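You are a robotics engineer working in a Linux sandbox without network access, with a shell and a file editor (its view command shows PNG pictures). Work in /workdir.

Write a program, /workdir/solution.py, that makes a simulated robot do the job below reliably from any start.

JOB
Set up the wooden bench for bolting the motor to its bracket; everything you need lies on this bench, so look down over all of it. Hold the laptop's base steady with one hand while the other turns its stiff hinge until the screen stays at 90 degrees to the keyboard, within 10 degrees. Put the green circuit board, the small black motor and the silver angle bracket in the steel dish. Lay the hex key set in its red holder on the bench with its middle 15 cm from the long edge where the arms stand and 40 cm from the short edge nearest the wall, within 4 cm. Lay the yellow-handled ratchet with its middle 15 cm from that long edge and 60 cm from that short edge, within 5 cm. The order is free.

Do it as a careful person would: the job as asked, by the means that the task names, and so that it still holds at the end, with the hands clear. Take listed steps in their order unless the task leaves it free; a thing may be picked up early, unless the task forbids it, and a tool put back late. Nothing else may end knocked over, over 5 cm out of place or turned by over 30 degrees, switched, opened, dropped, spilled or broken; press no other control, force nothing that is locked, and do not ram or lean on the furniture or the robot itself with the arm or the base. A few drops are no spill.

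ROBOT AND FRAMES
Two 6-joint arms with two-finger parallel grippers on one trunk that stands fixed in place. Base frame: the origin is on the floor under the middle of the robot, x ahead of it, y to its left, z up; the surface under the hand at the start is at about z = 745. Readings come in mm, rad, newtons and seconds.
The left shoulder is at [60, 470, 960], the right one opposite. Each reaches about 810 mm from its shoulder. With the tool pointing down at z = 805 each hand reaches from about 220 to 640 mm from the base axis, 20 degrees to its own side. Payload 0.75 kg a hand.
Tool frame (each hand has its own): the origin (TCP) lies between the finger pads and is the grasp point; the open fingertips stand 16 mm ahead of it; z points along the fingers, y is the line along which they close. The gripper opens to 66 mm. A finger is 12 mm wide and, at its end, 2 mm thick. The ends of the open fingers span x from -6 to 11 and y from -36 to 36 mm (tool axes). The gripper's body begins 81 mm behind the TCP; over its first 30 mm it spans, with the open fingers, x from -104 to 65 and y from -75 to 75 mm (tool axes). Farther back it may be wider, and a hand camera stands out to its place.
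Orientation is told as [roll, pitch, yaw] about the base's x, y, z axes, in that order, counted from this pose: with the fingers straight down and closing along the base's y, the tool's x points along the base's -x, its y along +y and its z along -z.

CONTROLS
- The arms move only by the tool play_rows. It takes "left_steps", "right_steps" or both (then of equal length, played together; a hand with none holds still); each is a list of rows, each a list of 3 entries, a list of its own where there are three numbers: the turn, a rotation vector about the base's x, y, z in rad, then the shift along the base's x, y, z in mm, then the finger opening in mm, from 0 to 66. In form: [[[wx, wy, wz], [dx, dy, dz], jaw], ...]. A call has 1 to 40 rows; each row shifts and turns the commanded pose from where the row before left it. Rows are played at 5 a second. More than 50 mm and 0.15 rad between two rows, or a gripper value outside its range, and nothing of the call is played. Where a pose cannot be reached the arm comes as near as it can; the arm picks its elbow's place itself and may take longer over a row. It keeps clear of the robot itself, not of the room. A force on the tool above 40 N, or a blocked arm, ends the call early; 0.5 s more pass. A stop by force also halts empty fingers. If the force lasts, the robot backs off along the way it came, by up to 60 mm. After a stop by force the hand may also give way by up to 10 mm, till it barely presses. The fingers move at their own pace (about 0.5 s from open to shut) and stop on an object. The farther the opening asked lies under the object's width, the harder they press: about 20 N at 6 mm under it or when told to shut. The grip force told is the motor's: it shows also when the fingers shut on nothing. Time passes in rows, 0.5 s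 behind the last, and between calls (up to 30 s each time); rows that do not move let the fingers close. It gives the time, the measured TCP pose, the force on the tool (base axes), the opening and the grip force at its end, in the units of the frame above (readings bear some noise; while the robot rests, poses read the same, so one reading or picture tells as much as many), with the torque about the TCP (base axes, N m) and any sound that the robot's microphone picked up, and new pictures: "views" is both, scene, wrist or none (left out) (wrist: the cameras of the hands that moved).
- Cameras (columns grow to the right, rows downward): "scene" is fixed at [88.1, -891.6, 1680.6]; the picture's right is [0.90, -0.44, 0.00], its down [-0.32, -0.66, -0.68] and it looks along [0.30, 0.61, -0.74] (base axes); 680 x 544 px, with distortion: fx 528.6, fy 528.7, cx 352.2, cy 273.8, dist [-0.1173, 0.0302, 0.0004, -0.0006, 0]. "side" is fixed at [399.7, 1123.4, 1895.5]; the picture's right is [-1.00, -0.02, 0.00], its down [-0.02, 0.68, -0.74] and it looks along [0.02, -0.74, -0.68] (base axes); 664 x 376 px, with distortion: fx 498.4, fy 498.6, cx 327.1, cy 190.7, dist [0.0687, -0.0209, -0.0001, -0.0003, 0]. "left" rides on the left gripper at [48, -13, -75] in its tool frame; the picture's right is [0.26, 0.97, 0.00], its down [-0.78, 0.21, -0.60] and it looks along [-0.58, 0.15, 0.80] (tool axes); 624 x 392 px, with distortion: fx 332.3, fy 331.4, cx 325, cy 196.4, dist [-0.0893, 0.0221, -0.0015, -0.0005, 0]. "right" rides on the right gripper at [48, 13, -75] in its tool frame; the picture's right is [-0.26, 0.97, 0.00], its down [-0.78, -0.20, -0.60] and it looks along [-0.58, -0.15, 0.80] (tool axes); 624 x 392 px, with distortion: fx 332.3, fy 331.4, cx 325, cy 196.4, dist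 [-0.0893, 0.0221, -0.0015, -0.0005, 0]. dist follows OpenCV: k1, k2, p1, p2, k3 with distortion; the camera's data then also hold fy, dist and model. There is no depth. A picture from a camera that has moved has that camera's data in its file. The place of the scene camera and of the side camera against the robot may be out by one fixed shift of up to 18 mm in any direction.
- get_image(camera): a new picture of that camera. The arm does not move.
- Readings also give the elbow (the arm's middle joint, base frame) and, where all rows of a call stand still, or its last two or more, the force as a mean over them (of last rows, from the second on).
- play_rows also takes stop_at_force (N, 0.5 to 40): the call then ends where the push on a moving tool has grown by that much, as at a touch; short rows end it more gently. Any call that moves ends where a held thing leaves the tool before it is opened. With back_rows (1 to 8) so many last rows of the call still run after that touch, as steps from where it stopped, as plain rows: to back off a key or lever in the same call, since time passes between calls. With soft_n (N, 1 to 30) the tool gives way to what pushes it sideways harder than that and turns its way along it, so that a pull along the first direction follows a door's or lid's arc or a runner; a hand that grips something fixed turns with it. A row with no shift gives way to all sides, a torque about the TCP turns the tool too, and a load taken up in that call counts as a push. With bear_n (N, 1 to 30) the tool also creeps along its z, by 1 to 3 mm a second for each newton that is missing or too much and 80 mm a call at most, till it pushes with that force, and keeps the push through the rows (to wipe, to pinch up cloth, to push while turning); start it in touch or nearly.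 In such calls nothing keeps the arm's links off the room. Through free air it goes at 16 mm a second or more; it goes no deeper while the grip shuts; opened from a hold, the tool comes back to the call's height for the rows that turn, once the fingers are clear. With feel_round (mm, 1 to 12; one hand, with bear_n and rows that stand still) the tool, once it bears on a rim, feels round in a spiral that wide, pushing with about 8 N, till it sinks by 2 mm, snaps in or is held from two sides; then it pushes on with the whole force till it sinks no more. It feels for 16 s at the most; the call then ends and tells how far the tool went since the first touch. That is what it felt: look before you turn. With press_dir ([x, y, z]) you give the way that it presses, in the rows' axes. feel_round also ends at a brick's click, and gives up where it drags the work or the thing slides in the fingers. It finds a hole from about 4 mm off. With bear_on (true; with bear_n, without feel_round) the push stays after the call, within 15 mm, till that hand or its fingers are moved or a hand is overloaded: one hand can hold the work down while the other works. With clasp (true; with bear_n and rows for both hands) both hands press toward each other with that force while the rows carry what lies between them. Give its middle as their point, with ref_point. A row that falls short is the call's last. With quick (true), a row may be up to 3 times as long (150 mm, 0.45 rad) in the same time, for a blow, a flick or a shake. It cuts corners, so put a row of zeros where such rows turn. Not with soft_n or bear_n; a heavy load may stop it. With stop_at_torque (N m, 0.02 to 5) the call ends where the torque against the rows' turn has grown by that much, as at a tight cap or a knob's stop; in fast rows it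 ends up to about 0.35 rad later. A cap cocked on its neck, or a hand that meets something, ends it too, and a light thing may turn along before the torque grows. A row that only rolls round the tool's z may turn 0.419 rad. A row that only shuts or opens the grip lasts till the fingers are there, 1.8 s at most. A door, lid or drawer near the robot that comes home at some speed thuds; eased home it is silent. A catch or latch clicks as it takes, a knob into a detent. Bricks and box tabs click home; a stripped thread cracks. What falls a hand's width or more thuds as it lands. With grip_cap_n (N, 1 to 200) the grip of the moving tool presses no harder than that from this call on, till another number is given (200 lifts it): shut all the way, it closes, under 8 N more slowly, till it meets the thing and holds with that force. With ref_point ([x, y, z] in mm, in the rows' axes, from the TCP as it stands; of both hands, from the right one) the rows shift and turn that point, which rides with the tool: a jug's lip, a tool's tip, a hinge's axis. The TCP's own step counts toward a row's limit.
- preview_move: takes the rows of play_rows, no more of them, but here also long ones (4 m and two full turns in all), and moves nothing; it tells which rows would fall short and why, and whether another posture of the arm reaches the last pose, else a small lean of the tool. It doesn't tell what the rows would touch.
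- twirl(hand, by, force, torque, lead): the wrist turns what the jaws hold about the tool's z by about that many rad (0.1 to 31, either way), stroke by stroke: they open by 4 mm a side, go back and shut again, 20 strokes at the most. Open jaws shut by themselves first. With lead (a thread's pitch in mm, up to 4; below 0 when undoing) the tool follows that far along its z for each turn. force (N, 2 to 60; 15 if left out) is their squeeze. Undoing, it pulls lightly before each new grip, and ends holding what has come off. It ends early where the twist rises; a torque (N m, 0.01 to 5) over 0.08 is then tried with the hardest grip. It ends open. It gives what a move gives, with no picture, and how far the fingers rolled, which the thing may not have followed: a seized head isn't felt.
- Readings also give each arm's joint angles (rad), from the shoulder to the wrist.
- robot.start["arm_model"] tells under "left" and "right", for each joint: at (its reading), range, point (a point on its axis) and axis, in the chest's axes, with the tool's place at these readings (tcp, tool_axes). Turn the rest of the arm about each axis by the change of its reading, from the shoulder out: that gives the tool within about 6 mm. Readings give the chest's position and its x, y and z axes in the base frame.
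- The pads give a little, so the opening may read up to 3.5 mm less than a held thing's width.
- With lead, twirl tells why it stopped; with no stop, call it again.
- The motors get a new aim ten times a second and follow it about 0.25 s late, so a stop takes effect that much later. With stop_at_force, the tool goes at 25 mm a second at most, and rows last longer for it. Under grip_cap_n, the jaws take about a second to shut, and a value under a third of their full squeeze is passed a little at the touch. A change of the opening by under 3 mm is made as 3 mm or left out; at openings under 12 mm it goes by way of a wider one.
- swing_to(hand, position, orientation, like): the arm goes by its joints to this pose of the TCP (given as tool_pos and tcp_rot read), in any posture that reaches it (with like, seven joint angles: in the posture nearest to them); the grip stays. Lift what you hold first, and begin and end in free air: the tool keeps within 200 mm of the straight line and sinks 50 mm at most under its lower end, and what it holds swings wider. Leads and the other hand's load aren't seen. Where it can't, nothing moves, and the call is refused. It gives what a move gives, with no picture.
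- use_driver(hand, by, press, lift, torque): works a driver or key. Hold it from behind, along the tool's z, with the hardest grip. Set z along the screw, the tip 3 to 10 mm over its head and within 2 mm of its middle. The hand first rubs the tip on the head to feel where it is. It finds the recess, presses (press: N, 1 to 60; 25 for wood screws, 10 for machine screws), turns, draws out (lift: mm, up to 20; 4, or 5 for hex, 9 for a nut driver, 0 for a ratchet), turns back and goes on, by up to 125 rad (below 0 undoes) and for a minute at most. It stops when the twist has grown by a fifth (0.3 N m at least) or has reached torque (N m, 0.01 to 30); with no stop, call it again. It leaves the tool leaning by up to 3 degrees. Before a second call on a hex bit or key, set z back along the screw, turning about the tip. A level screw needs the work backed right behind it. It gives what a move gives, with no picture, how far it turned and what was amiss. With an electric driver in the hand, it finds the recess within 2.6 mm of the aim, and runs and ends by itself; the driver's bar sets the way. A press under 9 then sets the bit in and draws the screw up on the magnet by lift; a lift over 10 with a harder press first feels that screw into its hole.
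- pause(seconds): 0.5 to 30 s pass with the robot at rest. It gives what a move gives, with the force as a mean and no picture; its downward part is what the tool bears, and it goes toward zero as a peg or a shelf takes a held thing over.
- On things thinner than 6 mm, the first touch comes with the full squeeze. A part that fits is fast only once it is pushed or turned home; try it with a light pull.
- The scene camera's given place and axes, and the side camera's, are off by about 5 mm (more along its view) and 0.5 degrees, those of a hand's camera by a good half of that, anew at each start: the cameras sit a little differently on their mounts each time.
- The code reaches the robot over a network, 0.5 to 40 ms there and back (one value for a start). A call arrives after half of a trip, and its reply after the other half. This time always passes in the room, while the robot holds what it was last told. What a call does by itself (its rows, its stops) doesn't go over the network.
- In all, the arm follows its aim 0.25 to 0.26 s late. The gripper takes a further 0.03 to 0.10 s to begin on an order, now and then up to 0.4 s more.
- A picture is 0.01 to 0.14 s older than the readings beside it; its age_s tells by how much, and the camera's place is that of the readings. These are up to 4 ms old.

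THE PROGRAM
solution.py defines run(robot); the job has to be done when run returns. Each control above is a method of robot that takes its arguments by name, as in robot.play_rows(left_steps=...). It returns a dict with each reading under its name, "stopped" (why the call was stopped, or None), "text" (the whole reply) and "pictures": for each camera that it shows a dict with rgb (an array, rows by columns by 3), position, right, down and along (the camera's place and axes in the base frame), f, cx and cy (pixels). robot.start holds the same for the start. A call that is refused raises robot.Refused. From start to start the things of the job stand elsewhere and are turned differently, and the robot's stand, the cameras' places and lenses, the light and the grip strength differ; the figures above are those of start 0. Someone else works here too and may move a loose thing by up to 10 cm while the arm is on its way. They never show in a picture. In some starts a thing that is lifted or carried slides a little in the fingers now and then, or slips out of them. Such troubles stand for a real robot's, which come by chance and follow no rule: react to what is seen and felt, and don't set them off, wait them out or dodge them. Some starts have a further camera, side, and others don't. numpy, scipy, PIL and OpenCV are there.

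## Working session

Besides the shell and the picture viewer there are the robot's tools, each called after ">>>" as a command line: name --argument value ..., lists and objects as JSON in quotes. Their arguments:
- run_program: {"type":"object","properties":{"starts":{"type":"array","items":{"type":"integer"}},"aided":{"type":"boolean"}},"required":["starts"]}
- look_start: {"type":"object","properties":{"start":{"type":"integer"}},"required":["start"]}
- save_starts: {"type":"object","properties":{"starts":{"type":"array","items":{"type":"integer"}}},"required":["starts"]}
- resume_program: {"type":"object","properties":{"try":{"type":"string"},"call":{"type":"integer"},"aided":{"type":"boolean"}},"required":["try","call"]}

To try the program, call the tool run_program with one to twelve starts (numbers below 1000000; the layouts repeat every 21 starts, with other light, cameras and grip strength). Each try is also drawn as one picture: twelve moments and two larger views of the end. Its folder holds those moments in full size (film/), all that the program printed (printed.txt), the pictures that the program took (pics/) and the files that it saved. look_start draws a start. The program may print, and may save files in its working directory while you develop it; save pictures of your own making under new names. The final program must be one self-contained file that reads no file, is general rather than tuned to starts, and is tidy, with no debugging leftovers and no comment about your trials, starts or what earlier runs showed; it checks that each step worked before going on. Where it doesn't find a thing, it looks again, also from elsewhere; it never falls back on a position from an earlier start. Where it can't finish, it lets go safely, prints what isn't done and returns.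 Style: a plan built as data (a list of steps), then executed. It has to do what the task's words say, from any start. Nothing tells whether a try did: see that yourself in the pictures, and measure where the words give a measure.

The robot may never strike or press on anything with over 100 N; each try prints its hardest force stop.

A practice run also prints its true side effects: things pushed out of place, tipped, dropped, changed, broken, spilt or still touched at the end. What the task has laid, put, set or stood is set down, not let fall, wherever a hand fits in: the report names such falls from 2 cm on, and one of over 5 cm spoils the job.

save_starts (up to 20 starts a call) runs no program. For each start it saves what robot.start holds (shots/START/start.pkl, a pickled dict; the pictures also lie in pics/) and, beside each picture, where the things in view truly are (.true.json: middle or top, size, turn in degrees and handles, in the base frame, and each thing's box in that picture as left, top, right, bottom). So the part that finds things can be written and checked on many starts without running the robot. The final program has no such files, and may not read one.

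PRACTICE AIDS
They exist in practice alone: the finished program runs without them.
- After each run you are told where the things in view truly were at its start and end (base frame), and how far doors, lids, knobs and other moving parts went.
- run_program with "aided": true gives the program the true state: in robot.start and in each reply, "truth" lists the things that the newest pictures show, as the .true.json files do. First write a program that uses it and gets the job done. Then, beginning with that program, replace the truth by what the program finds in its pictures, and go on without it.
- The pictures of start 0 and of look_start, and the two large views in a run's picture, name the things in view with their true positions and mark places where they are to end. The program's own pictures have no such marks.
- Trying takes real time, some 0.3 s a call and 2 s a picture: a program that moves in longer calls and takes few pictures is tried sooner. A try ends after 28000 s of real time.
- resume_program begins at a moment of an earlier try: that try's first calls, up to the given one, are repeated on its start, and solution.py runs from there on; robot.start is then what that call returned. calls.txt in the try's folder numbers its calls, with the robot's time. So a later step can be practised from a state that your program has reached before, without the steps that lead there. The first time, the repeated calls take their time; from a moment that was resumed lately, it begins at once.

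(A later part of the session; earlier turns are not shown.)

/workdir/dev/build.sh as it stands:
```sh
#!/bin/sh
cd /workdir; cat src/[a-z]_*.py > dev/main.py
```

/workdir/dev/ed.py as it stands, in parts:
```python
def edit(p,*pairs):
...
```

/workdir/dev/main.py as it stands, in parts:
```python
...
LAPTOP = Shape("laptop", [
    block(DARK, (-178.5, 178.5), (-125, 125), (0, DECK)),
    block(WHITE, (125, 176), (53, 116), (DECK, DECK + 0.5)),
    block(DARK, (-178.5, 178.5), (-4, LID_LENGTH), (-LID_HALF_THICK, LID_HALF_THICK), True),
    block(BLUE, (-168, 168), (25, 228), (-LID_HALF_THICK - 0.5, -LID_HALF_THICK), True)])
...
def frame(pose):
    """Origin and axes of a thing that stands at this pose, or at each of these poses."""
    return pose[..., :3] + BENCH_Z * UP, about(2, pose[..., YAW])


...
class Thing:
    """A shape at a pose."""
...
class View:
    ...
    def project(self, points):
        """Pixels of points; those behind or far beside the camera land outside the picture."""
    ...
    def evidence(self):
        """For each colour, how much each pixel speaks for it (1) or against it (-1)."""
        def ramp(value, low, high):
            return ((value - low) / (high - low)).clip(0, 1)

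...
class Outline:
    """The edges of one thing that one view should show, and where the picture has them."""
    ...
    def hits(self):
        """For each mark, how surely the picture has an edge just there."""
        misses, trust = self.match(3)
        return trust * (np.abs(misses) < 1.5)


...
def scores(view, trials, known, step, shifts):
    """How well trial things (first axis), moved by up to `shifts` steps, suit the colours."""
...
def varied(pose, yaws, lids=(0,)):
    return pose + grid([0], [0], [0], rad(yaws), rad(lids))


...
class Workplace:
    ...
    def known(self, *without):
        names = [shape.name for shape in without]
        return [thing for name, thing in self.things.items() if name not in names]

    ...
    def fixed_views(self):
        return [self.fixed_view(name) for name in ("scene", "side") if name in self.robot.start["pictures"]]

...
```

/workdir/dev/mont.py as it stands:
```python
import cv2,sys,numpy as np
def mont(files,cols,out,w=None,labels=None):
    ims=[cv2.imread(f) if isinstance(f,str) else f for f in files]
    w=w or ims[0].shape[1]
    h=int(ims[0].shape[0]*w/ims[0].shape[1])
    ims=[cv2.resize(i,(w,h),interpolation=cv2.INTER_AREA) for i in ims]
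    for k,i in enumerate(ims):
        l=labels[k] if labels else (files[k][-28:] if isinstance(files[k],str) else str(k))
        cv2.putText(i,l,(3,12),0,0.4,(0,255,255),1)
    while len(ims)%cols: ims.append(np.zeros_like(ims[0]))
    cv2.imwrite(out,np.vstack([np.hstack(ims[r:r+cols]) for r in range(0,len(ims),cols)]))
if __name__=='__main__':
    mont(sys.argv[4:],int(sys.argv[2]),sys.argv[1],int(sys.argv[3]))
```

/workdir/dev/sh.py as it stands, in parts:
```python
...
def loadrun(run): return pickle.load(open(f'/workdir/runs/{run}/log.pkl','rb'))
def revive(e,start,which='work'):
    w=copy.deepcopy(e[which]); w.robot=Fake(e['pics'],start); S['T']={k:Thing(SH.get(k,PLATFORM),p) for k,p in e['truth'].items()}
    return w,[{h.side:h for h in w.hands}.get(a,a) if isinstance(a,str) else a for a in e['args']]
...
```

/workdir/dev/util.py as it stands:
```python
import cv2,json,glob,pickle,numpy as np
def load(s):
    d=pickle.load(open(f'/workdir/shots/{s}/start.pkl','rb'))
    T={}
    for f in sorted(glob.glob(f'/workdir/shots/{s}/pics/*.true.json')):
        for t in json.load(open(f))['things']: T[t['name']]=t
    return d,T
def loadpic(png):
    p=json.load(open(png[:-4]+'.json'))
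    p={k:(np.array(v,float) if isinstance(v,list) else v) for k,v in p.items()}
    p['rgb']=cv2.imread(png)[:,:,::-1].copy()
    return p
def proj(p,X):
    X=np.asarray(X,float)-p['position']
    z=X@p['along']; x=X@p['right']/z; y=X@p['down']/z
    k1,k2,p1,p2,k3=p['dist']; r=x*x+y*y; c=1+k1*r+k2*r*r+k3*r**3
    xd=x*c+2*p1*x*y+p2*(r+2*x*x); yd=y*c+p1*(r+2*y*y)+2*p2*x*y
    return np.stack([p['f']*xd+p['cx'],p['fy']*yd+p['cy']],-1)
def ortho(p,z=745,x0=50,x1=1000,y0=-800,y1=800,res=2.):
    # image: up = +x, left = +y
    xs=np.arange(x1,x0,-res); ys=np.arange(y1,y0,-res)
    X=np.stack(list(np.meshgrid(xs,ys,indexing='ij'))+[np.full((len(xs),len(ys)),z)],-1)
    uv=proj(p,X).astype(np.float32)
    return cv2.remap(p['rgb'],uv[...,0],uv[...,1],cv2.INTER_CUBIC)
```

```bash
cd /workdir; head -30 runs/018_start27/log.txt; echo; cat runs/018_start79/log.txt | head -40; echo; cat runs/018_start66/log.txt | head -60; cat dev/tr.py dev/sv.py
```

```text
[4 9s] furniture 2 ben:5,0,-0° lap:4,-5,1°,lid133/130
[6 28s]   calibrate l 0.74 J[-0.9 -0.  -0.4  2.2  0.3  0.8] B[-1.  0.  2.] [-2.3 -2.3 -1.1] ben:0,-1,-0° lap:-1,-3,1°,lid133/130
[9 35s]   calibrate r 0.45 J[ 1.  -0.1 -0.3 -2.9 -0.3  2.1] B[ 1. -2.  1.] [ 0.6  1.2 -3.3] ben:0,0,-0° lap:-2,-3,1°,lid133/130
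[9 35s] loose 4 dis:-2,2,0° key:-2,-0,1° boa:-2,-1,0° rat:-2,-2,2° mot:-4,1,30°!! bra:-8,0,3°
[9 35s] lid holder right [ 656. -295.  779.] lean 35 spot [-103.3  210.     0. ] lean 50
[12 50s]  measure lap:-2,-3,1°,lid131/130
[13 50s]   calibrate r 0.53 J[ 1.3  0.4 -0.4 -2.5 -0.4  2.6] B[-1. -6.  0.] [ 0.6  1.2 -3.3] ben:0,1,-0° lap:-3,-1,1°,lid131/130
[18 71s]   calibrate l 0.60 J[-0.7  0.4 -0.7  1.9  0.3  0.9] B[-4.  3.  3.] [-2.3 -2.3 -1.1] ben:-0,3,-0° lap:-3,-1,1°,lid131/130
[21 79s]  measure lap:-4,-0,1°,lid92/91
[28 105s]  measure lap:-1,-1,1°,lid112/91
[28 105s] lid holder right [ 657. -292.  779.] lean 35 spot [-103.3  210.     0. ] lean 80
[31 119s]  measure lap:-3,-4,1°,lid114/8
[32 119s]   calibrate r 0.32 J[ 1.3  0.4 -0.3 -2.4 -0.4  2.7] B[-1. -6. -0.] [ 0.6  1.2 -3.3] ben:-0,3,-0° lap:-3,-1,1°,lid114/8
[37 140s]   calibrate l FAILED J[-0.7  0.4 -0.7  1.9  0.3  0.9] B[-4.  3.  3.] [-2.3 -2.3 -1.1] ben:-0,3,-0° lap:-3,-1,1°,lid114/-0
[40 146s]  measure lap:-3,-1,1°,lid114/-0
[48 174s]  measure lap:-1,-2,-0°,lid114/-0
[48 174s] lid holder right [ 658. -294.  779.] lean 35 spot [-103.3  210.     0. ] lean 80
[51 191s]  measure lap:-1,-2,0°,lid114/-0
[52 191s]   calibrate r FAILED J[ 1.3  0.5 -0.4 -2.4 -0.4  2.7] B[-1. -6. -0.] [ 0.6  1.2 -3.3] ben:-0,3,-0° lap:-1,-2,0°,lid114/-0
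[57 213s]   calibrate l FAILED J[-0.6  0.4 -0.7  1.9  0.3  0.9] B[-4.  3.  3.] [-2.3 -2.3 -1.1] ben:-0,3,-0° lap:-1,-2,0°,lid114/-0
[60 218s]  measure lap:-1,-2,0°,lid114/-0
[67 246s]  measure lap:-2,-3,0°,lid114/-0
[67 246s] lid holder right [ 658. -294.  779.] lean 35 spot [-103.3  210.     0. ] lean 80
[70 263s]  measure lap:-2,-2,0°,lid114/-0
[71 263s]   calibrate r FAILED J[ 1.3  0.5 -0.4 -2.4 -0.4  2.7] B[-1. -5. -0.] [ 0.6  1.2 -3.3] ben:-0,3,-0° lap:-2,-2,0°,lid114/-0
[76 285s]   calibrate l FAILED J[-0.7  0.4 -0.7  1.9  0.3  0.9] B[-4.  3.  3.] [-2.3 -2.3 -1.1] ben:-0,3,-0° lap:-2,-2,0°,lid114/-0
[79 291s]  measure lap:-2,-2,1°,lid114/-0
[87 320s]  measure lap:-2,-2,0°,lid114/-0
[87 320s] lid holder right [ 658. -294.  779.] lean 35 spot [-103.3  210.     0. ] lean 80
[90 337s]  measure lap:-3,-2,0°,lid114/-0

[4 10s] furniture 2 ben:1,-1,-0° lap:0,-5,0°,lid130/130
[6 29s]   calibrate l 0.81 J[ 1.2  0.5 -0.4 -3.   1.4  1.6] B[-2. -2.  0.] [-2.9 -1.2  1.1] ben:1,0,-0° lap:1,-4,0°,lid130/130
[9 38s]   calibrate r 0.54 J[ 2.7  0.2  0.3 -6.2 -0.3  1.3] B[ 2.  4. -3.] [ 0.6  0.6 -2.2] ben:2,-1,-0° lap:0,-4,0°,lid131/130
[9 38s] loose 4 dis:-2,-2,0° key:-0,-0,-0° boa:-1,-1,-0° rat:0,-4,-0° mot:-1,-3,-5° bra:-1,1,-0°
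[9 38s] lid holder left [498.  37. 781.] lean 20 spot [  0. 210.   0.] lean 80
[13 56s]  measure lap:0,-4,0°,lid131/130
[14 56s]   calibrate l 0.55 J[ 0.6  0.2 -0.3 -3.   1.6  1. ] B[ 1. -6. -0.] [-2.9 -1.2  1.1] ben:1,-0,-0° lap:0,-4,0°,lid131/130
[19 79s]   calibrate r FAILED J[ 2.7  0.3  0.3 -6.2 -0.3  1.3] B[ 2.  4. -3.] [ 0.6  0.6 -2.2] ben:1,-0,-0° lap:0,-4,0°,lid131/130
[22 86s]  measure lap:-0,-4,0°,lid96/94
[25 98s]  measure lap:-0,-4,0°,lid89/89
[32 123s]  measure lap:-0,-4,0°,lid89/88
[32 123s] move circuit board left final lean 0 roll 0 [439. 334.   4.] 360
[34 139s]   inspect l boa:-1,-2,0° m 1.48 s 0.86 J[ 0.6 -0.1  0.2 -2.9  1.4  1.2] B[ 2. -4. -0.]
[36 142s]   inspect l boa:-2,-2,0° m 1.49 s 0.82 J[ 0.5 -0.1  0.2 -2.9  1.4  1.2] B[ 2. -4.  0.]
[41 151s]  took w 28.8 off [-2.4  0.8 -1.7]
[43 155s]   inspect l dis:-1,-2,0° m 0.63 s 0.38 J[ 0.7 -0.1  0.1 -2.8  1.5  1.4] B[ 4. -3. -2.]
[52 169s]   inspect l dis:1,-5,0° m 1.13 s 0.43 J[ 0.8 -0.2  0.1 -2.7  1.3  1.4] B[ 3. -4. -3.]
[52 169s]  put ([440.0, 335.0, 760.0], -1.0, 2, [749.0, 770.0])
[52 169s] move motor right relay lean 0 roll 0 [365. -25.   0.] 90
[55 179s]   inspect r mot:-0,1,-3° m 1.16 s 0.59 J[ 2.7  0.2  0.2 -6.3 -0.2  1.2] B[ 3.  6. -2.]
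[57 182s]   inspect r mot:-0,1,-2° m 1.24 s 0.60 J[ 2.6  0.3  0.3 -6.3 -0.2  1.1] B[ 3.  6. -2.]
[62 191s] !! put the motor in the dish: what the right hand held has slipped out
[67 198s]   calibrate l 0.57 J[ 0.9 -0.   0.  -2.7  1.6  1.3] B[ 5. -4. -3.] [-2.9 -1.2  1.1] ben:-0,0,0° lap:-1,-3,0°,lid89/88
[70 204s]   calibrate r 0.48 J[ 2.7  0.2  0.2 -6.2 -0.5  1. ] B[ 3.  4. -2.] [ 0.6  0.6 -2.2] ben:-0,-0,0° lap:-1,-2,0°,lid89/88
[70 204s] loose 4 motor:none
[73 213s]   calibrate l 0.70 J[ 0.9 -0.3  0.4 -2.7  1.5  1.2] B[ 5. -4. -2.] [-2.9 -1.2  1.1] ben:-1,-1,0° lap:-0,-2,0°,lid89/88
[76 222s]   calibrate r 0.51 J[ 2.4 -0.3  0.7 -6.6 -0.9  0.9] B[-1.  6. -3.] [ 0.6  0.6 -2.2] ben:-1,-1,0° lap:-1,-2,0°,lid89/88
[76 222s] loose 6 motor:none
[79 233s]   calibrate l 0.73 J[ 0.8 -0.5  0.6 -2.7  1.5  1.3] B[ 5. -4. -2.] [-2.9 -1.2  1.1] ben:-1,-2,0° lap:-0,-2,0°,lid89/88
[82 243s]   calibrate r 0.40 J[ 2.3 -0.2  0.6 -6.7 -0.9  0.6] B[-1.  6. -3.] [ 0.6  0.6 -2.2] ben:-1,-2,0° lap:-1,-2,0°,lid89/88
[82 243s] loose 8 motor:none
[82 243s] !! put the motor in the dish: the motor is not to be seen
[87 255s]   calibrate l 0.57 J[ 0.8 -0.4  0.7 -2.7  1.5  1.3] B[ 5. -5. -2.] [-2.9 -1.2  1.1] ben:-1,-2,0° lap:-0,-1,0°,lid89/88
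[90 261s]   calibrate r 0.48 J[ 2.4 -0.1  0.4 -6.6 -1.   0.6] B[-3.  7. -2.] [ 0.6  0.6 -2.2] ben:-1,-2,0° lap:-0,-1,0°,lid89/88
[90 261s] loose 4 motor:none
[93 271s]   calibrate l 0.71 J[ 0.8 -0.4  0.7 -2.8  1.6  1.3] B[ 5. -5. -1.] [-2.9 -1.2  1.1] ben:-1,-2,0° lap:-0,-1,0°,lid89/88
[96 279s]   calibrate r 0.54 J[ 2.4 -0.1  0.4 -6.6 -1.   0.8] B[-2.  7. -2.] [ 0.6  0.6 -2.2] ben:-2,-2,0° lap:-1,-1,0°,lid89/88
[96 279s] loose 6 motor:none
[99 292s]   calibrate l 0.77 J[ 0.7 -0.5  0.7 -2.7  1.6  1.3] B[ 5. -5. -1.] [-2.9 -1.2  1.1] ben:-2,-2,0° lap:-1,-1,0°,lid89/88
[102 301s]   calibrate r 0.40 J[ 2.4 -0.1  0.4 -6.8 -0.9  0.6] B[-3.  7. -2.] [ 0.6  0.6 -2.2] ben:-2,-2,0° lap:-1,-1,0°,lid89/88

[4 10s] furniture 2 ben:1,0,-0° lap:-0,-2,0°,lid130/130
[6 28s]   calibrate l 0.75 J[-0.4  0.8 -0.7  0.8  2.3  0.7] B[-1.  2. -0.] [-1.8  0.  -2.2] ben:0,-0,0° lap:0,-4,0°,lid130/130
[9 36s]   calibrate r 0.62 J[ 1.   0.4 -0.6 -2.3  1.2 -2.3] B[-0. -1.  1.] [-1.8  1.2  3.3] ben:0,0,0° lap:1,-2,0°,lid130/130
[9 36s] loose 4 dis:-2,0,0° key:-0,2,-0° boa:-1,0,1° rat:-1,0,-0° mot:-1,-1,17° bra:-0,-0,-0°
[9 36s] lid holder left [555. -61. 776.] lean 50 spot [-103.3  210.     0. ] lean 80
[13 55s]  measure lap:0,-2,0°,lid130/130
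[14 55s]   calibrate l 0.61 J[-0.2  0.5 -0.5  0.7  2.7  0.8] B[3. 0. 1.] [-1.8  0.  -2.2] ben:0,1,0° lap:0,-1,0°,lid130/130
[19 79s]   calibrate r 0.52 J[ 0.7  0.  -0.2 -2.3  1.1 -2.7] B[3. 1. 1.] [-1.8  1.2  3.3] ben:0,1,0° lap:0,-1,0°,lid130/130
[22 86s]  measure lap:-0,-1,0°,lid92/92
[29 112s]  measure lap:-0,-1,0°,lid77/91
[29 112s] lid holder left [557. -58. 776.] lean 50 spot [-103.3  210.     0. ] lean 80
[32 127s]  measure lap:-0,-1,0°,lid78/91
[33 127s]   calibrate l 0.55 J[-0.3  0.4 -0.1  0.7  2.4  0.8] B[3. 0. 1.] [-1.8  0.  -2.2] ben:0,1,0° lap:-0,-1,0°,lid78/91
[38 148s]   calibrate r 0.42 J[ 1.1 -0.  -0.1 -2.1  0.7 -2.4] B[0. 0. 1.] [-1.8  1.2  3.3] ben:0,0,0° lap:-1,-3,0°,lid78/91
[41 152s]  measure lap:-1,-3,0°,lid92/91
[48 180s]  measure lap:-1,-2,0°,lid77/91
[48 180s] lid holder left [556. -60. 776.] lean 50 spot [-103.3  210.     0. ] lean 80
[51 194s]  measure lap:-1,-3,0°,lid92/91
[52 194s]   calibrate l 0.44 J[-0.2  0.4 -0.2  0.7  2.5  0.8] B[ 3. -1.  1.] [-1.8  0.  -2.2] ben:0,0,0° lap:-1,-3,0°,lid92/91
[57 216s]   calibrate r 0.49 J[ 0.9 -0.2  0.  -2.1  0.7 -2.5] B[ 1. -0.  2.] [-1.8  1.2  3.3] ben:0,0,0° lap:-1,-2,0°,lid92/91
[60 220s]  measure lap:-1,-2,0°,lid92/91
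[67 247s]  measure lap:-1,-2,0°,lid77/91
[67 247s] lid holder left [555. -60. 776.] lean 50 spot [-103.3  210.     0. ] lean 80
[70 262s]  measure lap:-1,-2,0°,lid92/91
[71 262s]   calibrate l 0.43 J[-0.3  0.4 -0.1  0.7  2.4  0.9] B[ 3. -1.  2.] [-1.8  0.  -2.2] ben:0,0,0° lap:-1,-2,0°,lid92/91
[76 284s]   calibrate r 0.49 J[ 0.9 -0.1 -0.  -2.1  0.7 -2.4] B[ 0. -1.  2.] [-1.8  1.2  3.3] ben:0,0,0° lap:-1,-2,0°,lid92/91
[79 288s]  measure lap:-1,-2,0°,lid92/91
[86 315s]  measure lap:-1,-2,0°,lid92/91
[86 315s] move circuit board left final lean 0 roll 0 [376. 231.   4.] 465
[88 332s]   inspect l boa:-1,0,1° m 1.32 s 0.83 J[-0.5  0.4 -0.3  0.4  2.7  0.8] B[5. 1. 2.]
[90 336s]   inspect l boa:-1,1,1° m 1.31 s 0.68 J[-0.5  0.4 -0.3  0.4  2.8  0.7] B[5. 1. 3.]
[95 345s]    STOP stopped in row 8 (left hand): the held thing left the tool; the commanded pose is now the measured one
[95 345s] !! put the circuit board in the dish: what the left hand held has slipped out
[100 353s]   calibrate l 0.70 J[-0.5  0.4 -0.3  0.7  2.7  0.5] B[5. 1. 3.] [-1.2  0.  -2.2] ben:0,0,0° lap:1,-1,0°,lid92/91
[103 360s]   calibrate r 0.56 J[ 1.   0.2 -0.1 -2.3  1.  -2.4] B[1. 0. 2.] [-1.8  1.2  3.3] ben:0,0,0° lap:0,-1,0°,lid92/91
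[103 360s] loose 4 boa:-0,0,-1°
[103 360s] move circuit board left final lean 0 roll 0 [375. 230.   4.] 465
[106 373s]   inspect l boa:0,0,0° m 1.36 s 0.83 J[-0.5  0.2 -0.1  0.7  2.7  0.5] B[6. 0. 3.]
[108 375s]   inspect l boa:0,-0,0° m 1.36 s 0.71 J[-0.5  0.2 -0.2  0.7  2.7  0.5] B[6. 0. 2.]
[113 384s]  took w 28.8 off [-1.3  3.5  2.2]
[115 388s]   inspect l dis:1,-1,0° m 0.55 s 0.48 J[-0.5  0.3 -0.3  0.7  2.9  0.5] B[ 6. -0.  2.]
[123 401s]   inspect l dis:-3,1,0° m 1.21 s 0.59 J[-0.5  0.3 -0.1  0.8  2.9  0.5] B[ 6. -0.  1.]
[123 401s]  put ([377.0, 230.0, 760.0], 106.0, 4, [749.0, 770.0])
[123 401s] move motor right relay lean 40 roll 0 [440.  50.   0.] 30
[126 410s]   inspect r mot:0,-2,8° m 0.94 s 0.41 J[ 1.   0.1  0.  -2.3  1.1 -2.5] B[ 2. -1.  2.]
[128 414s]   inspect r mot:-0,-1,7° m 1.29 s 0.20 J[ 1.   0.2 -0.  -2.4  1.1 -2.5] B[ 3. -1.  1.]
[134 424s]  took w 33.6 off [1.4 0.6 0.5]
[144 442s]   inspect r mot:6,2,1° m 1.20 s 0.55 J[ 0.9  0.1  0.  -2.5  1.1 -2.7] B[ 2. -1.  1.]
[144 442s]  put ([444.0, 54.0, 774.0], 118.0, 0, [745.0, 803.0])
[144 442s] move motor left final lean 14 roll 0 [414. 240.   4.] 105
[147 450s]   inspect l mot:3,-6,1° m 1.22 s 0.62 J[-0.5  0.  -0.2  0.7  2.9  0.5] B[ 7. -1.  1.]
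[149 453s]   inspect l mot:3,-6,1° m 1.12 s 0.55 J[-0.5  0.  -0.2  0.7  2.9  0.5] B[ 7. -1.  1.]
[154 462s]  took w 33.6 off [ 0.8 -1.   0.1]
[156 465s]   inspect l dis:-2,-1,0° m 0.86 s 0.68 J[-0.3  0.1  0.6  0.9  2.3  0.2] B[ 9. -3.  2.]
[164 478s]   inspect l dis:-3,-3,0° m 1.20 s 0.73 J[-0.3  0.1  0.6  0.9  2.3  0.2] B[10. -3.  0.]
[164 478s]  put ([413.0, 240.0, 779.0], -164.0, 3, [749.0, 809.0])
[164 478s] move angle bracket left final lean 40 roll 0 [371. 216.  22.] 375
[166 481s]   inspect l bra:-1,-2,-0° m 0.85 s 0.60 J[-0.5 -0.2  0.1  1.   2.8  0.2] B[ 9. -1. -2.]
[168 484s]   inspect l bra:-1,-2,-0° m 1.06 s 0.55 J[-0.4 -0.3  0.1  1.   2.8  0.2] B[ 8. -1. -2.]
[174 494s]  took w 2.0 off [-0.4 -1.1 -0.6]
import sys; sys.path.insert(0,'/workdir/dev')
from main import *
import truth as _t, pickle, glob
from util import load, loadpic
cv2.setNumThreads(1)
from mont import mont
np.set_printoptions(precision=1,suppress=True,linewidth=200,threshold=60)
SH={'board':BOARD,'motor':MOTOR,'bracket':BRACKET,'keys':HEX_KEYS,'ratchet':RATCHET,'dish':DISH,'laptop':LAPTOP,'bench':BENCH}
def tothings(P):
    return {k:Thing(SH[k],[p[0],p[1],0,p[2]+(np.pi/2 if k=='bench' else 0),p[3] if len(p)>3 else 0]) for k,p in P.items()}
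def true(s):
    T=tothings(_t.layout(s)); T['platform']=Thing(PLATFORM); return T
def which(robot):
    T=_t.poses(robot.start['truth'])
    return min(range(21),key=lambda s:sum(length(_t.layout(s)[k][:2]-T[k][:2]) for k in T if k in _t.layout(s)))
def draw(v,things,k=1,blind=True):
    im=cv2.resize(v.picture['rgb'][:,:,::-1],None,fx=k,fy=k,interpolation=cv2.INTER_CUBIC)
    if blind:
        c=cv2.findContours(cv2.resize(v.blind,None,fx=k,fy=k,interpolation=0),cv2.RETR_LIST,cv2.CHAIN_APPROX_SIMPLE)[0]; cv2.drawContours(im,c,-1,(255,128,0),1)
    for o in outlines([v],things,things):
        for u,h in zip(o.pixels,o.hits()): cv2.circle(im,(int((u[0]+.5)*k),int((u[1]+.5)*k)),1 if k>1 else 0,(255,255,0) if h>.3 else (255,0,255),-1)
    return im
def truth_of(l):
    T=true(l['layout'])
    for k,t in tothings(_t.poses(l['truth'])).items():
        if k!='laptop' or t.pose[4]: T[k]=t
    return T
def mkview(l,fault=None):
    A={s:Arm(s) for s in('left','right')}; c=l['cam']
    if c in A:
        if fault is not None: A[c].fault=fault
        p=l['read'][c][0]; v=View(l['pic'],p,A[c].plane(p),A[c].fault)
    else: v=View(l['pic'])
    for s,a in A.items(): v.cover(*a.balls(l['joints'][s],l['width'][s]))
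    return v
from diag import *
def mk(d):
    v=View(d['picture'],Error(6)); v.blind=d['blind']; v.camera=lambda c=d['camera']:c; v.fixed=d['fixed']; return v
def survey(p):
    d=pickle.load(open(p if '/' in p else f'/workdir/dev/surveys/{p}.pkl','rb'))
    d['views']=[mk(v) for v in d['views']]; d['truth']={k:Thing(SH.get(k,PLATFORM),p) for k,p in d['truth'].items()}
    d['known']={n:Thing(byname(n),p) for n,p in d['known'].items()}
    return d
ALL=sorted(glob.glob('/workdir/dev/surveys/*.pkl'))
```

```bash
cd /workdir/dev; export OMP_NUM_THREADS=1 OPENBLAS_NUM_THREADS=1; python3 sh.py 018_start27 21 28 28t
```

```text
(no output)
```

View /workdir/dev/m.png

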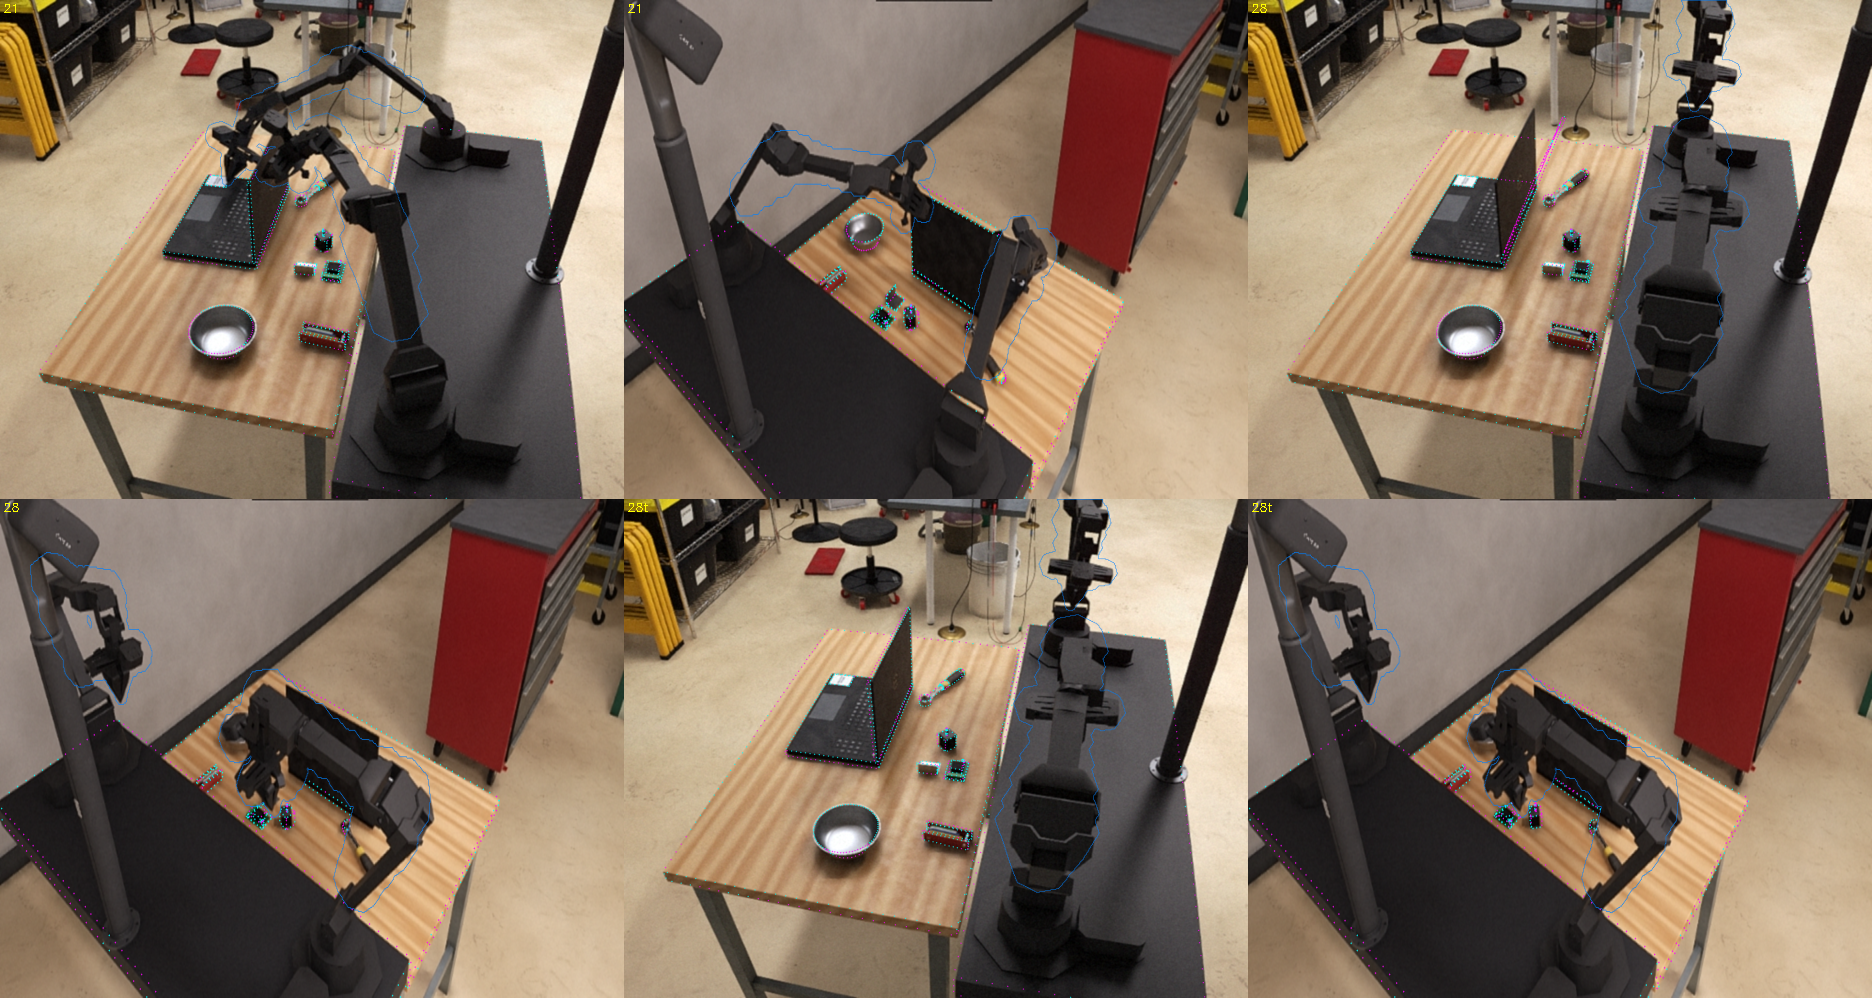

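```bash
cd /workdir/dev; export OMP_NUM_THREADS=1 OPENBLAS_NUM_THREADS=1; cat ed.py; cat > m1.py <<'E'
"""collects fixed-camera pictures with the laptop's true state"""
from sh import *
import os
os.makedirs('lids',exist_ok=True)
for r in sorted(os.listdir('/workdir/runs')):
    if not os.path.exists(f'/workdir/runs/{r}/log.pkl'): continue
    L,C,st=loadrun(r); k=0
    for e in L:
        if e['call']=='measure' and e['args'][0] is LAPTOP and 'laptop' in e['truth']:
            k+=1
            if k>6: break
            pickle.dump((e,{'pictures':{c:0 for c in st['pictures']}}),open(f'lids/{r}_{e["n"]}.pkl','wb'))
E
python3 m1.py; ls lids | wc -l; du -sh lids; df -h /workdir | tail -1
```

```text
def edit(p,*pairs):
    p='/workdir/src/'+p+'.py'; s=open(p).read()
    for a,b in pairs:
        if isinstance(a,tuple):
            i=s.index(a[0]); j=s.index(a[1],i) if a[1] else len(s); s=s[:i]+b+s[j:]
        else:
            assert a in s,a; s=s.replace(a,b)
    open(p,'w').write(s)
102
230M	lids
/dev/vda        252G  7.4G   74G  10% /
```

```bash
cd /workdir/dev; export OMP_NUM_THREADS=1 OPENBLAS_NUM_THREADS=1; python3 - <<'E'
import sys; sys.path.insert(0,'/workdir/dev')
from ed import edit
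edit('c_view',("""            ramp(bluer, 0.5, 0.7) + foreign - 1, 2""","""            np.maximum(ramp(bluer, 0.5, 0.7) + foreign - 1, 0.5 * dark), 2"""))
E
sh build.sh; cat > m2.py <<'E'
from sh import *
out=[]
fs=sorted(glob.glob('lids/*.pkl'))[int(sys.argv[1])::2]
A=np.arange(0,151,2.0)
for f in fs:
    e,st=pickle.load(open(f,'rb')); w,_=revive(e,st)
    V=w.fixed_views(); lap=w[LAPTOP]; T=e['truth']['laptop']
    base=lap.pose*[1,1,1,1,0]
    trials=[Thing(LAPTOP,p) for p in varied(base,[0],A)]
    kn=w.known(LAPTOP); R=[]
    for v in V:
        c=scores(v,trials,kn,6,np.array([0,0]))[:,0,0]
        H=[]
        for t in trials:
            o=Outline(v,t,kn+[t]); m=o.marks[:,6]>0
            h=o.hits()[m] if len(o.marks) else np.zeros(0)
            H.append((h.sum(),len(h)))
        R.append(np.c_[c,H])
    out.append((f,np.degrees(T[4]),np.array(R)))
pickle.dump(out,open(f'o{sys.argv[1]}.pkl','wb'))
E
time (python3 m2.py 0 & python3 m2.py 1; wait)
```

```text
real	4m5.093s
user	7m55.304s
sys	0m1.165s
```

```bash
cd /workdir/dev; cat > m3.py <<'E'
import pickle,numpy as np
D=pickle.load(open('o0.pkl','rb'))+pickle.load(open('o1.pkl','rb'))
A=np.arange(0,151,2.0)
def ev(name,fn,show=False):
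    for lab,idx in (('both',[0,1]),('scene',[0]),('side',[1])):
        bad=[];mar=[]
        for f,t,R in D:
            s=sum(fn(R[i]) for i in idx); a=A[s.argmax()]
            near=np.abs(A-t)<=5; mar.append(s[near].max()-s[np.abs(A-t)>9].max())
            if abs(a-t)>4: bad.append(f'{f[5:-4]}:{a:.0f}/{t:.0f}')
        print(name,lab,len(bad),np.percentile(mar,[0,3,10,50]).round(2),bad[:7] if show else '')
ev('colour',lambda R:R[:,0],True)
ev('edges',lambda R:R[:,1]/(R[:,2]+10),True)
for k in (0.3,0.7,1.5): ev(f'c+{k}e',lambda R:R[:,0]+k*R[:,1]/(R[:,2]+10),True)
E
python3 m3.py
```

```text
colour both 6 [-0.04 -0.01  0.04  0.15] ['017_start6_234:110/93', '018_start27_28:112/91', '018_start78_21:98/87', '017_start6_29:110/93', '018_start78_171:98/87', '018_start78_29:98/87']
colour scene 14 [-0.07 -0.03 -0.    0.05] ['016_start2_257:102/92', '017_start11_182:106/93', '017_start11_30:108/93', '017_start8_21:58/93', '017_start8_32:96/85', '018_start18_21:86/90', '018_start27_28:112/91']
colour side 16 [-0.05 -0.04 -0.    0.1 ] ['017_start6_234:110/93', '017_start6_360:110/93', '017_start8_12:138/130', '017_start9_22:108/91', '017_start9_29:108/91', '018_start19_165:98/92', '018_start19_33:98/92']
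edges both 28 [-0.51 -0.32 -0.17  0.14] ['017_start10_177:0/92', '017_start10_27:0/92', '017_start7_21:0/91', '018_start14_24:0/89', '018_start19_33:0/92', '018_start20_22:0/90', '018_start66_29:0/91']
edges scene 52 [-0.38 -0.26 -0.19  0.01] ['016_start1_12:8/130', '017_start10_177:0/92', '017_start10_27:0/92', '017_start11_182:0/93', '017_start11_30:0/93', '017_start6_234:0/93', '017_start6_360:0/93']
edges side 20 [-0.18 -0.14 -0.09  0.12] ['016_start1_21:0/89', '017_start10_177:0/92', '017_start10_27:0/92', '017_start9_22:110/91', '018_start20_22:0/90', '018_start66_29:0/91', '018_start66_41:84/91']
c+0.3e both 1 [-0.03  0.03  0.07  0.28] ['018_start78_21:0/87']
c+0.3e scene 20 [-0.09 -0.06 -0.02  0.09] ['016_start2_257:104/92', '017_start10_177:0/92', '017_start10_27:0/92', '017_start11_182:0/93', '017_start11_30:0/93', '017_start7_21:0/91', '017_start8_21:2/93']
c+0.3e side 5 [-0.05 -0.03  0.02  0.16] ['018_start19_165:0/92', '018_start78_21:0/87', '018_start19_40:0/92', '018_start78_171:0/87', '018_start78_29:0/87']
c+0.7e both 5 [-0.14 -0.04  0.03  0.39] ['017_start10_177:0/92', '017_start7_21:0/91', '018_start78_21:0/87', '017_start10_21:0/92', '018_start78_29:0/87']
c+0.7e scene 31 [-0.22 -0.16 -0.1   0.08] ['017_start10_177:0/92', '017_start10_27:0/92', '017_start11_182:0/93', '017_start11_30:0/93', '017_start6_234:0/93', '017_start6_360:0/93', '017_start7_21:50/91']
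c+0.7e side 6 [-0.08 -0.03  0.04  0.22] ['017_start9_22:110/91', '018_start19_165:0/92', '018_start78_21:0/87', '018_start19_40:0/92', '018_start78_171:0/87', '018_start78_29:0/87']
c+1.5e both 21 [-0.54 -0.27 -0.09  0.56] ['017_start10_177:0/92', '017_start10_27:0/92', '017_start7_21:0/91', '018_start19_33:0/92', '018_start66_41:0/91', '018_start78_21:0/87', '018_start79_352:0/88']
c+1.5e scene 37 [-0.53 -0.33 -0.24  0.12] ['017_start10_177:0/92', '017_start10_27:0/92', '017_start11_182:0/93', '017_start11_30:0/93', '017_start6_234:0/93', '017_start6_360:0/93', '017_start7_21:50/91']
c+1.5e side 11 [-0.16 -0.08  0.01  0.34] ['017_start9_22:110/91', '018_start66_41:84/91', '018_start78_21:0/87', '018_start93_22:0/91', '017_start7_192:0/90', '017_start7_28:0/90', '018_start19_40:0/92']
```

```bash
cd /workdir/dev; export OMP_NUM_THREADS=1 OPENBLAS_NUM_THREADS=1; cat > m4.py <<'E'
from sh import *
ims=[]
for a in sys.argv[1:]:
    n,i=a.split(':'); e,st=pickle.load(open(f'lids/{n}.pkl','rb')); w,_=revive(e,st)
    v=w.fixed_views()[int(i)]; t=Thing(LAPTOP,e['truth']['laptop'])
    c=v.project(frame(t.pose)[0]+80*UP).astype(int); 
    def crop(im): return cv2.resize(cv2.getRectSubPix(im,(240,240),(float(c[0]),float(c[1]))),(480,480),interpolation=cv2.INTER_CUBIC)
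    ims.append(crop(np.ascontiguousarray(v.picture['rgb'][:,:,::-1])))
    ims.append(crop(np.uint8(np.dstack([v.evidence[BLUE],v.evidence[DARK],v.evidence[BARE]]).clip(-1,1)*127+127)*(1-v.blind[...,None])))
mont(ims,4,'/workdir/dev/m.png',480)
E
python3 m4.py 018_start27_28:0 017_start11_30:0 016_start2_257:0 017_start8_32:0 017_start6_29:1 018_start78_29:0
```

```text
(no output)
```

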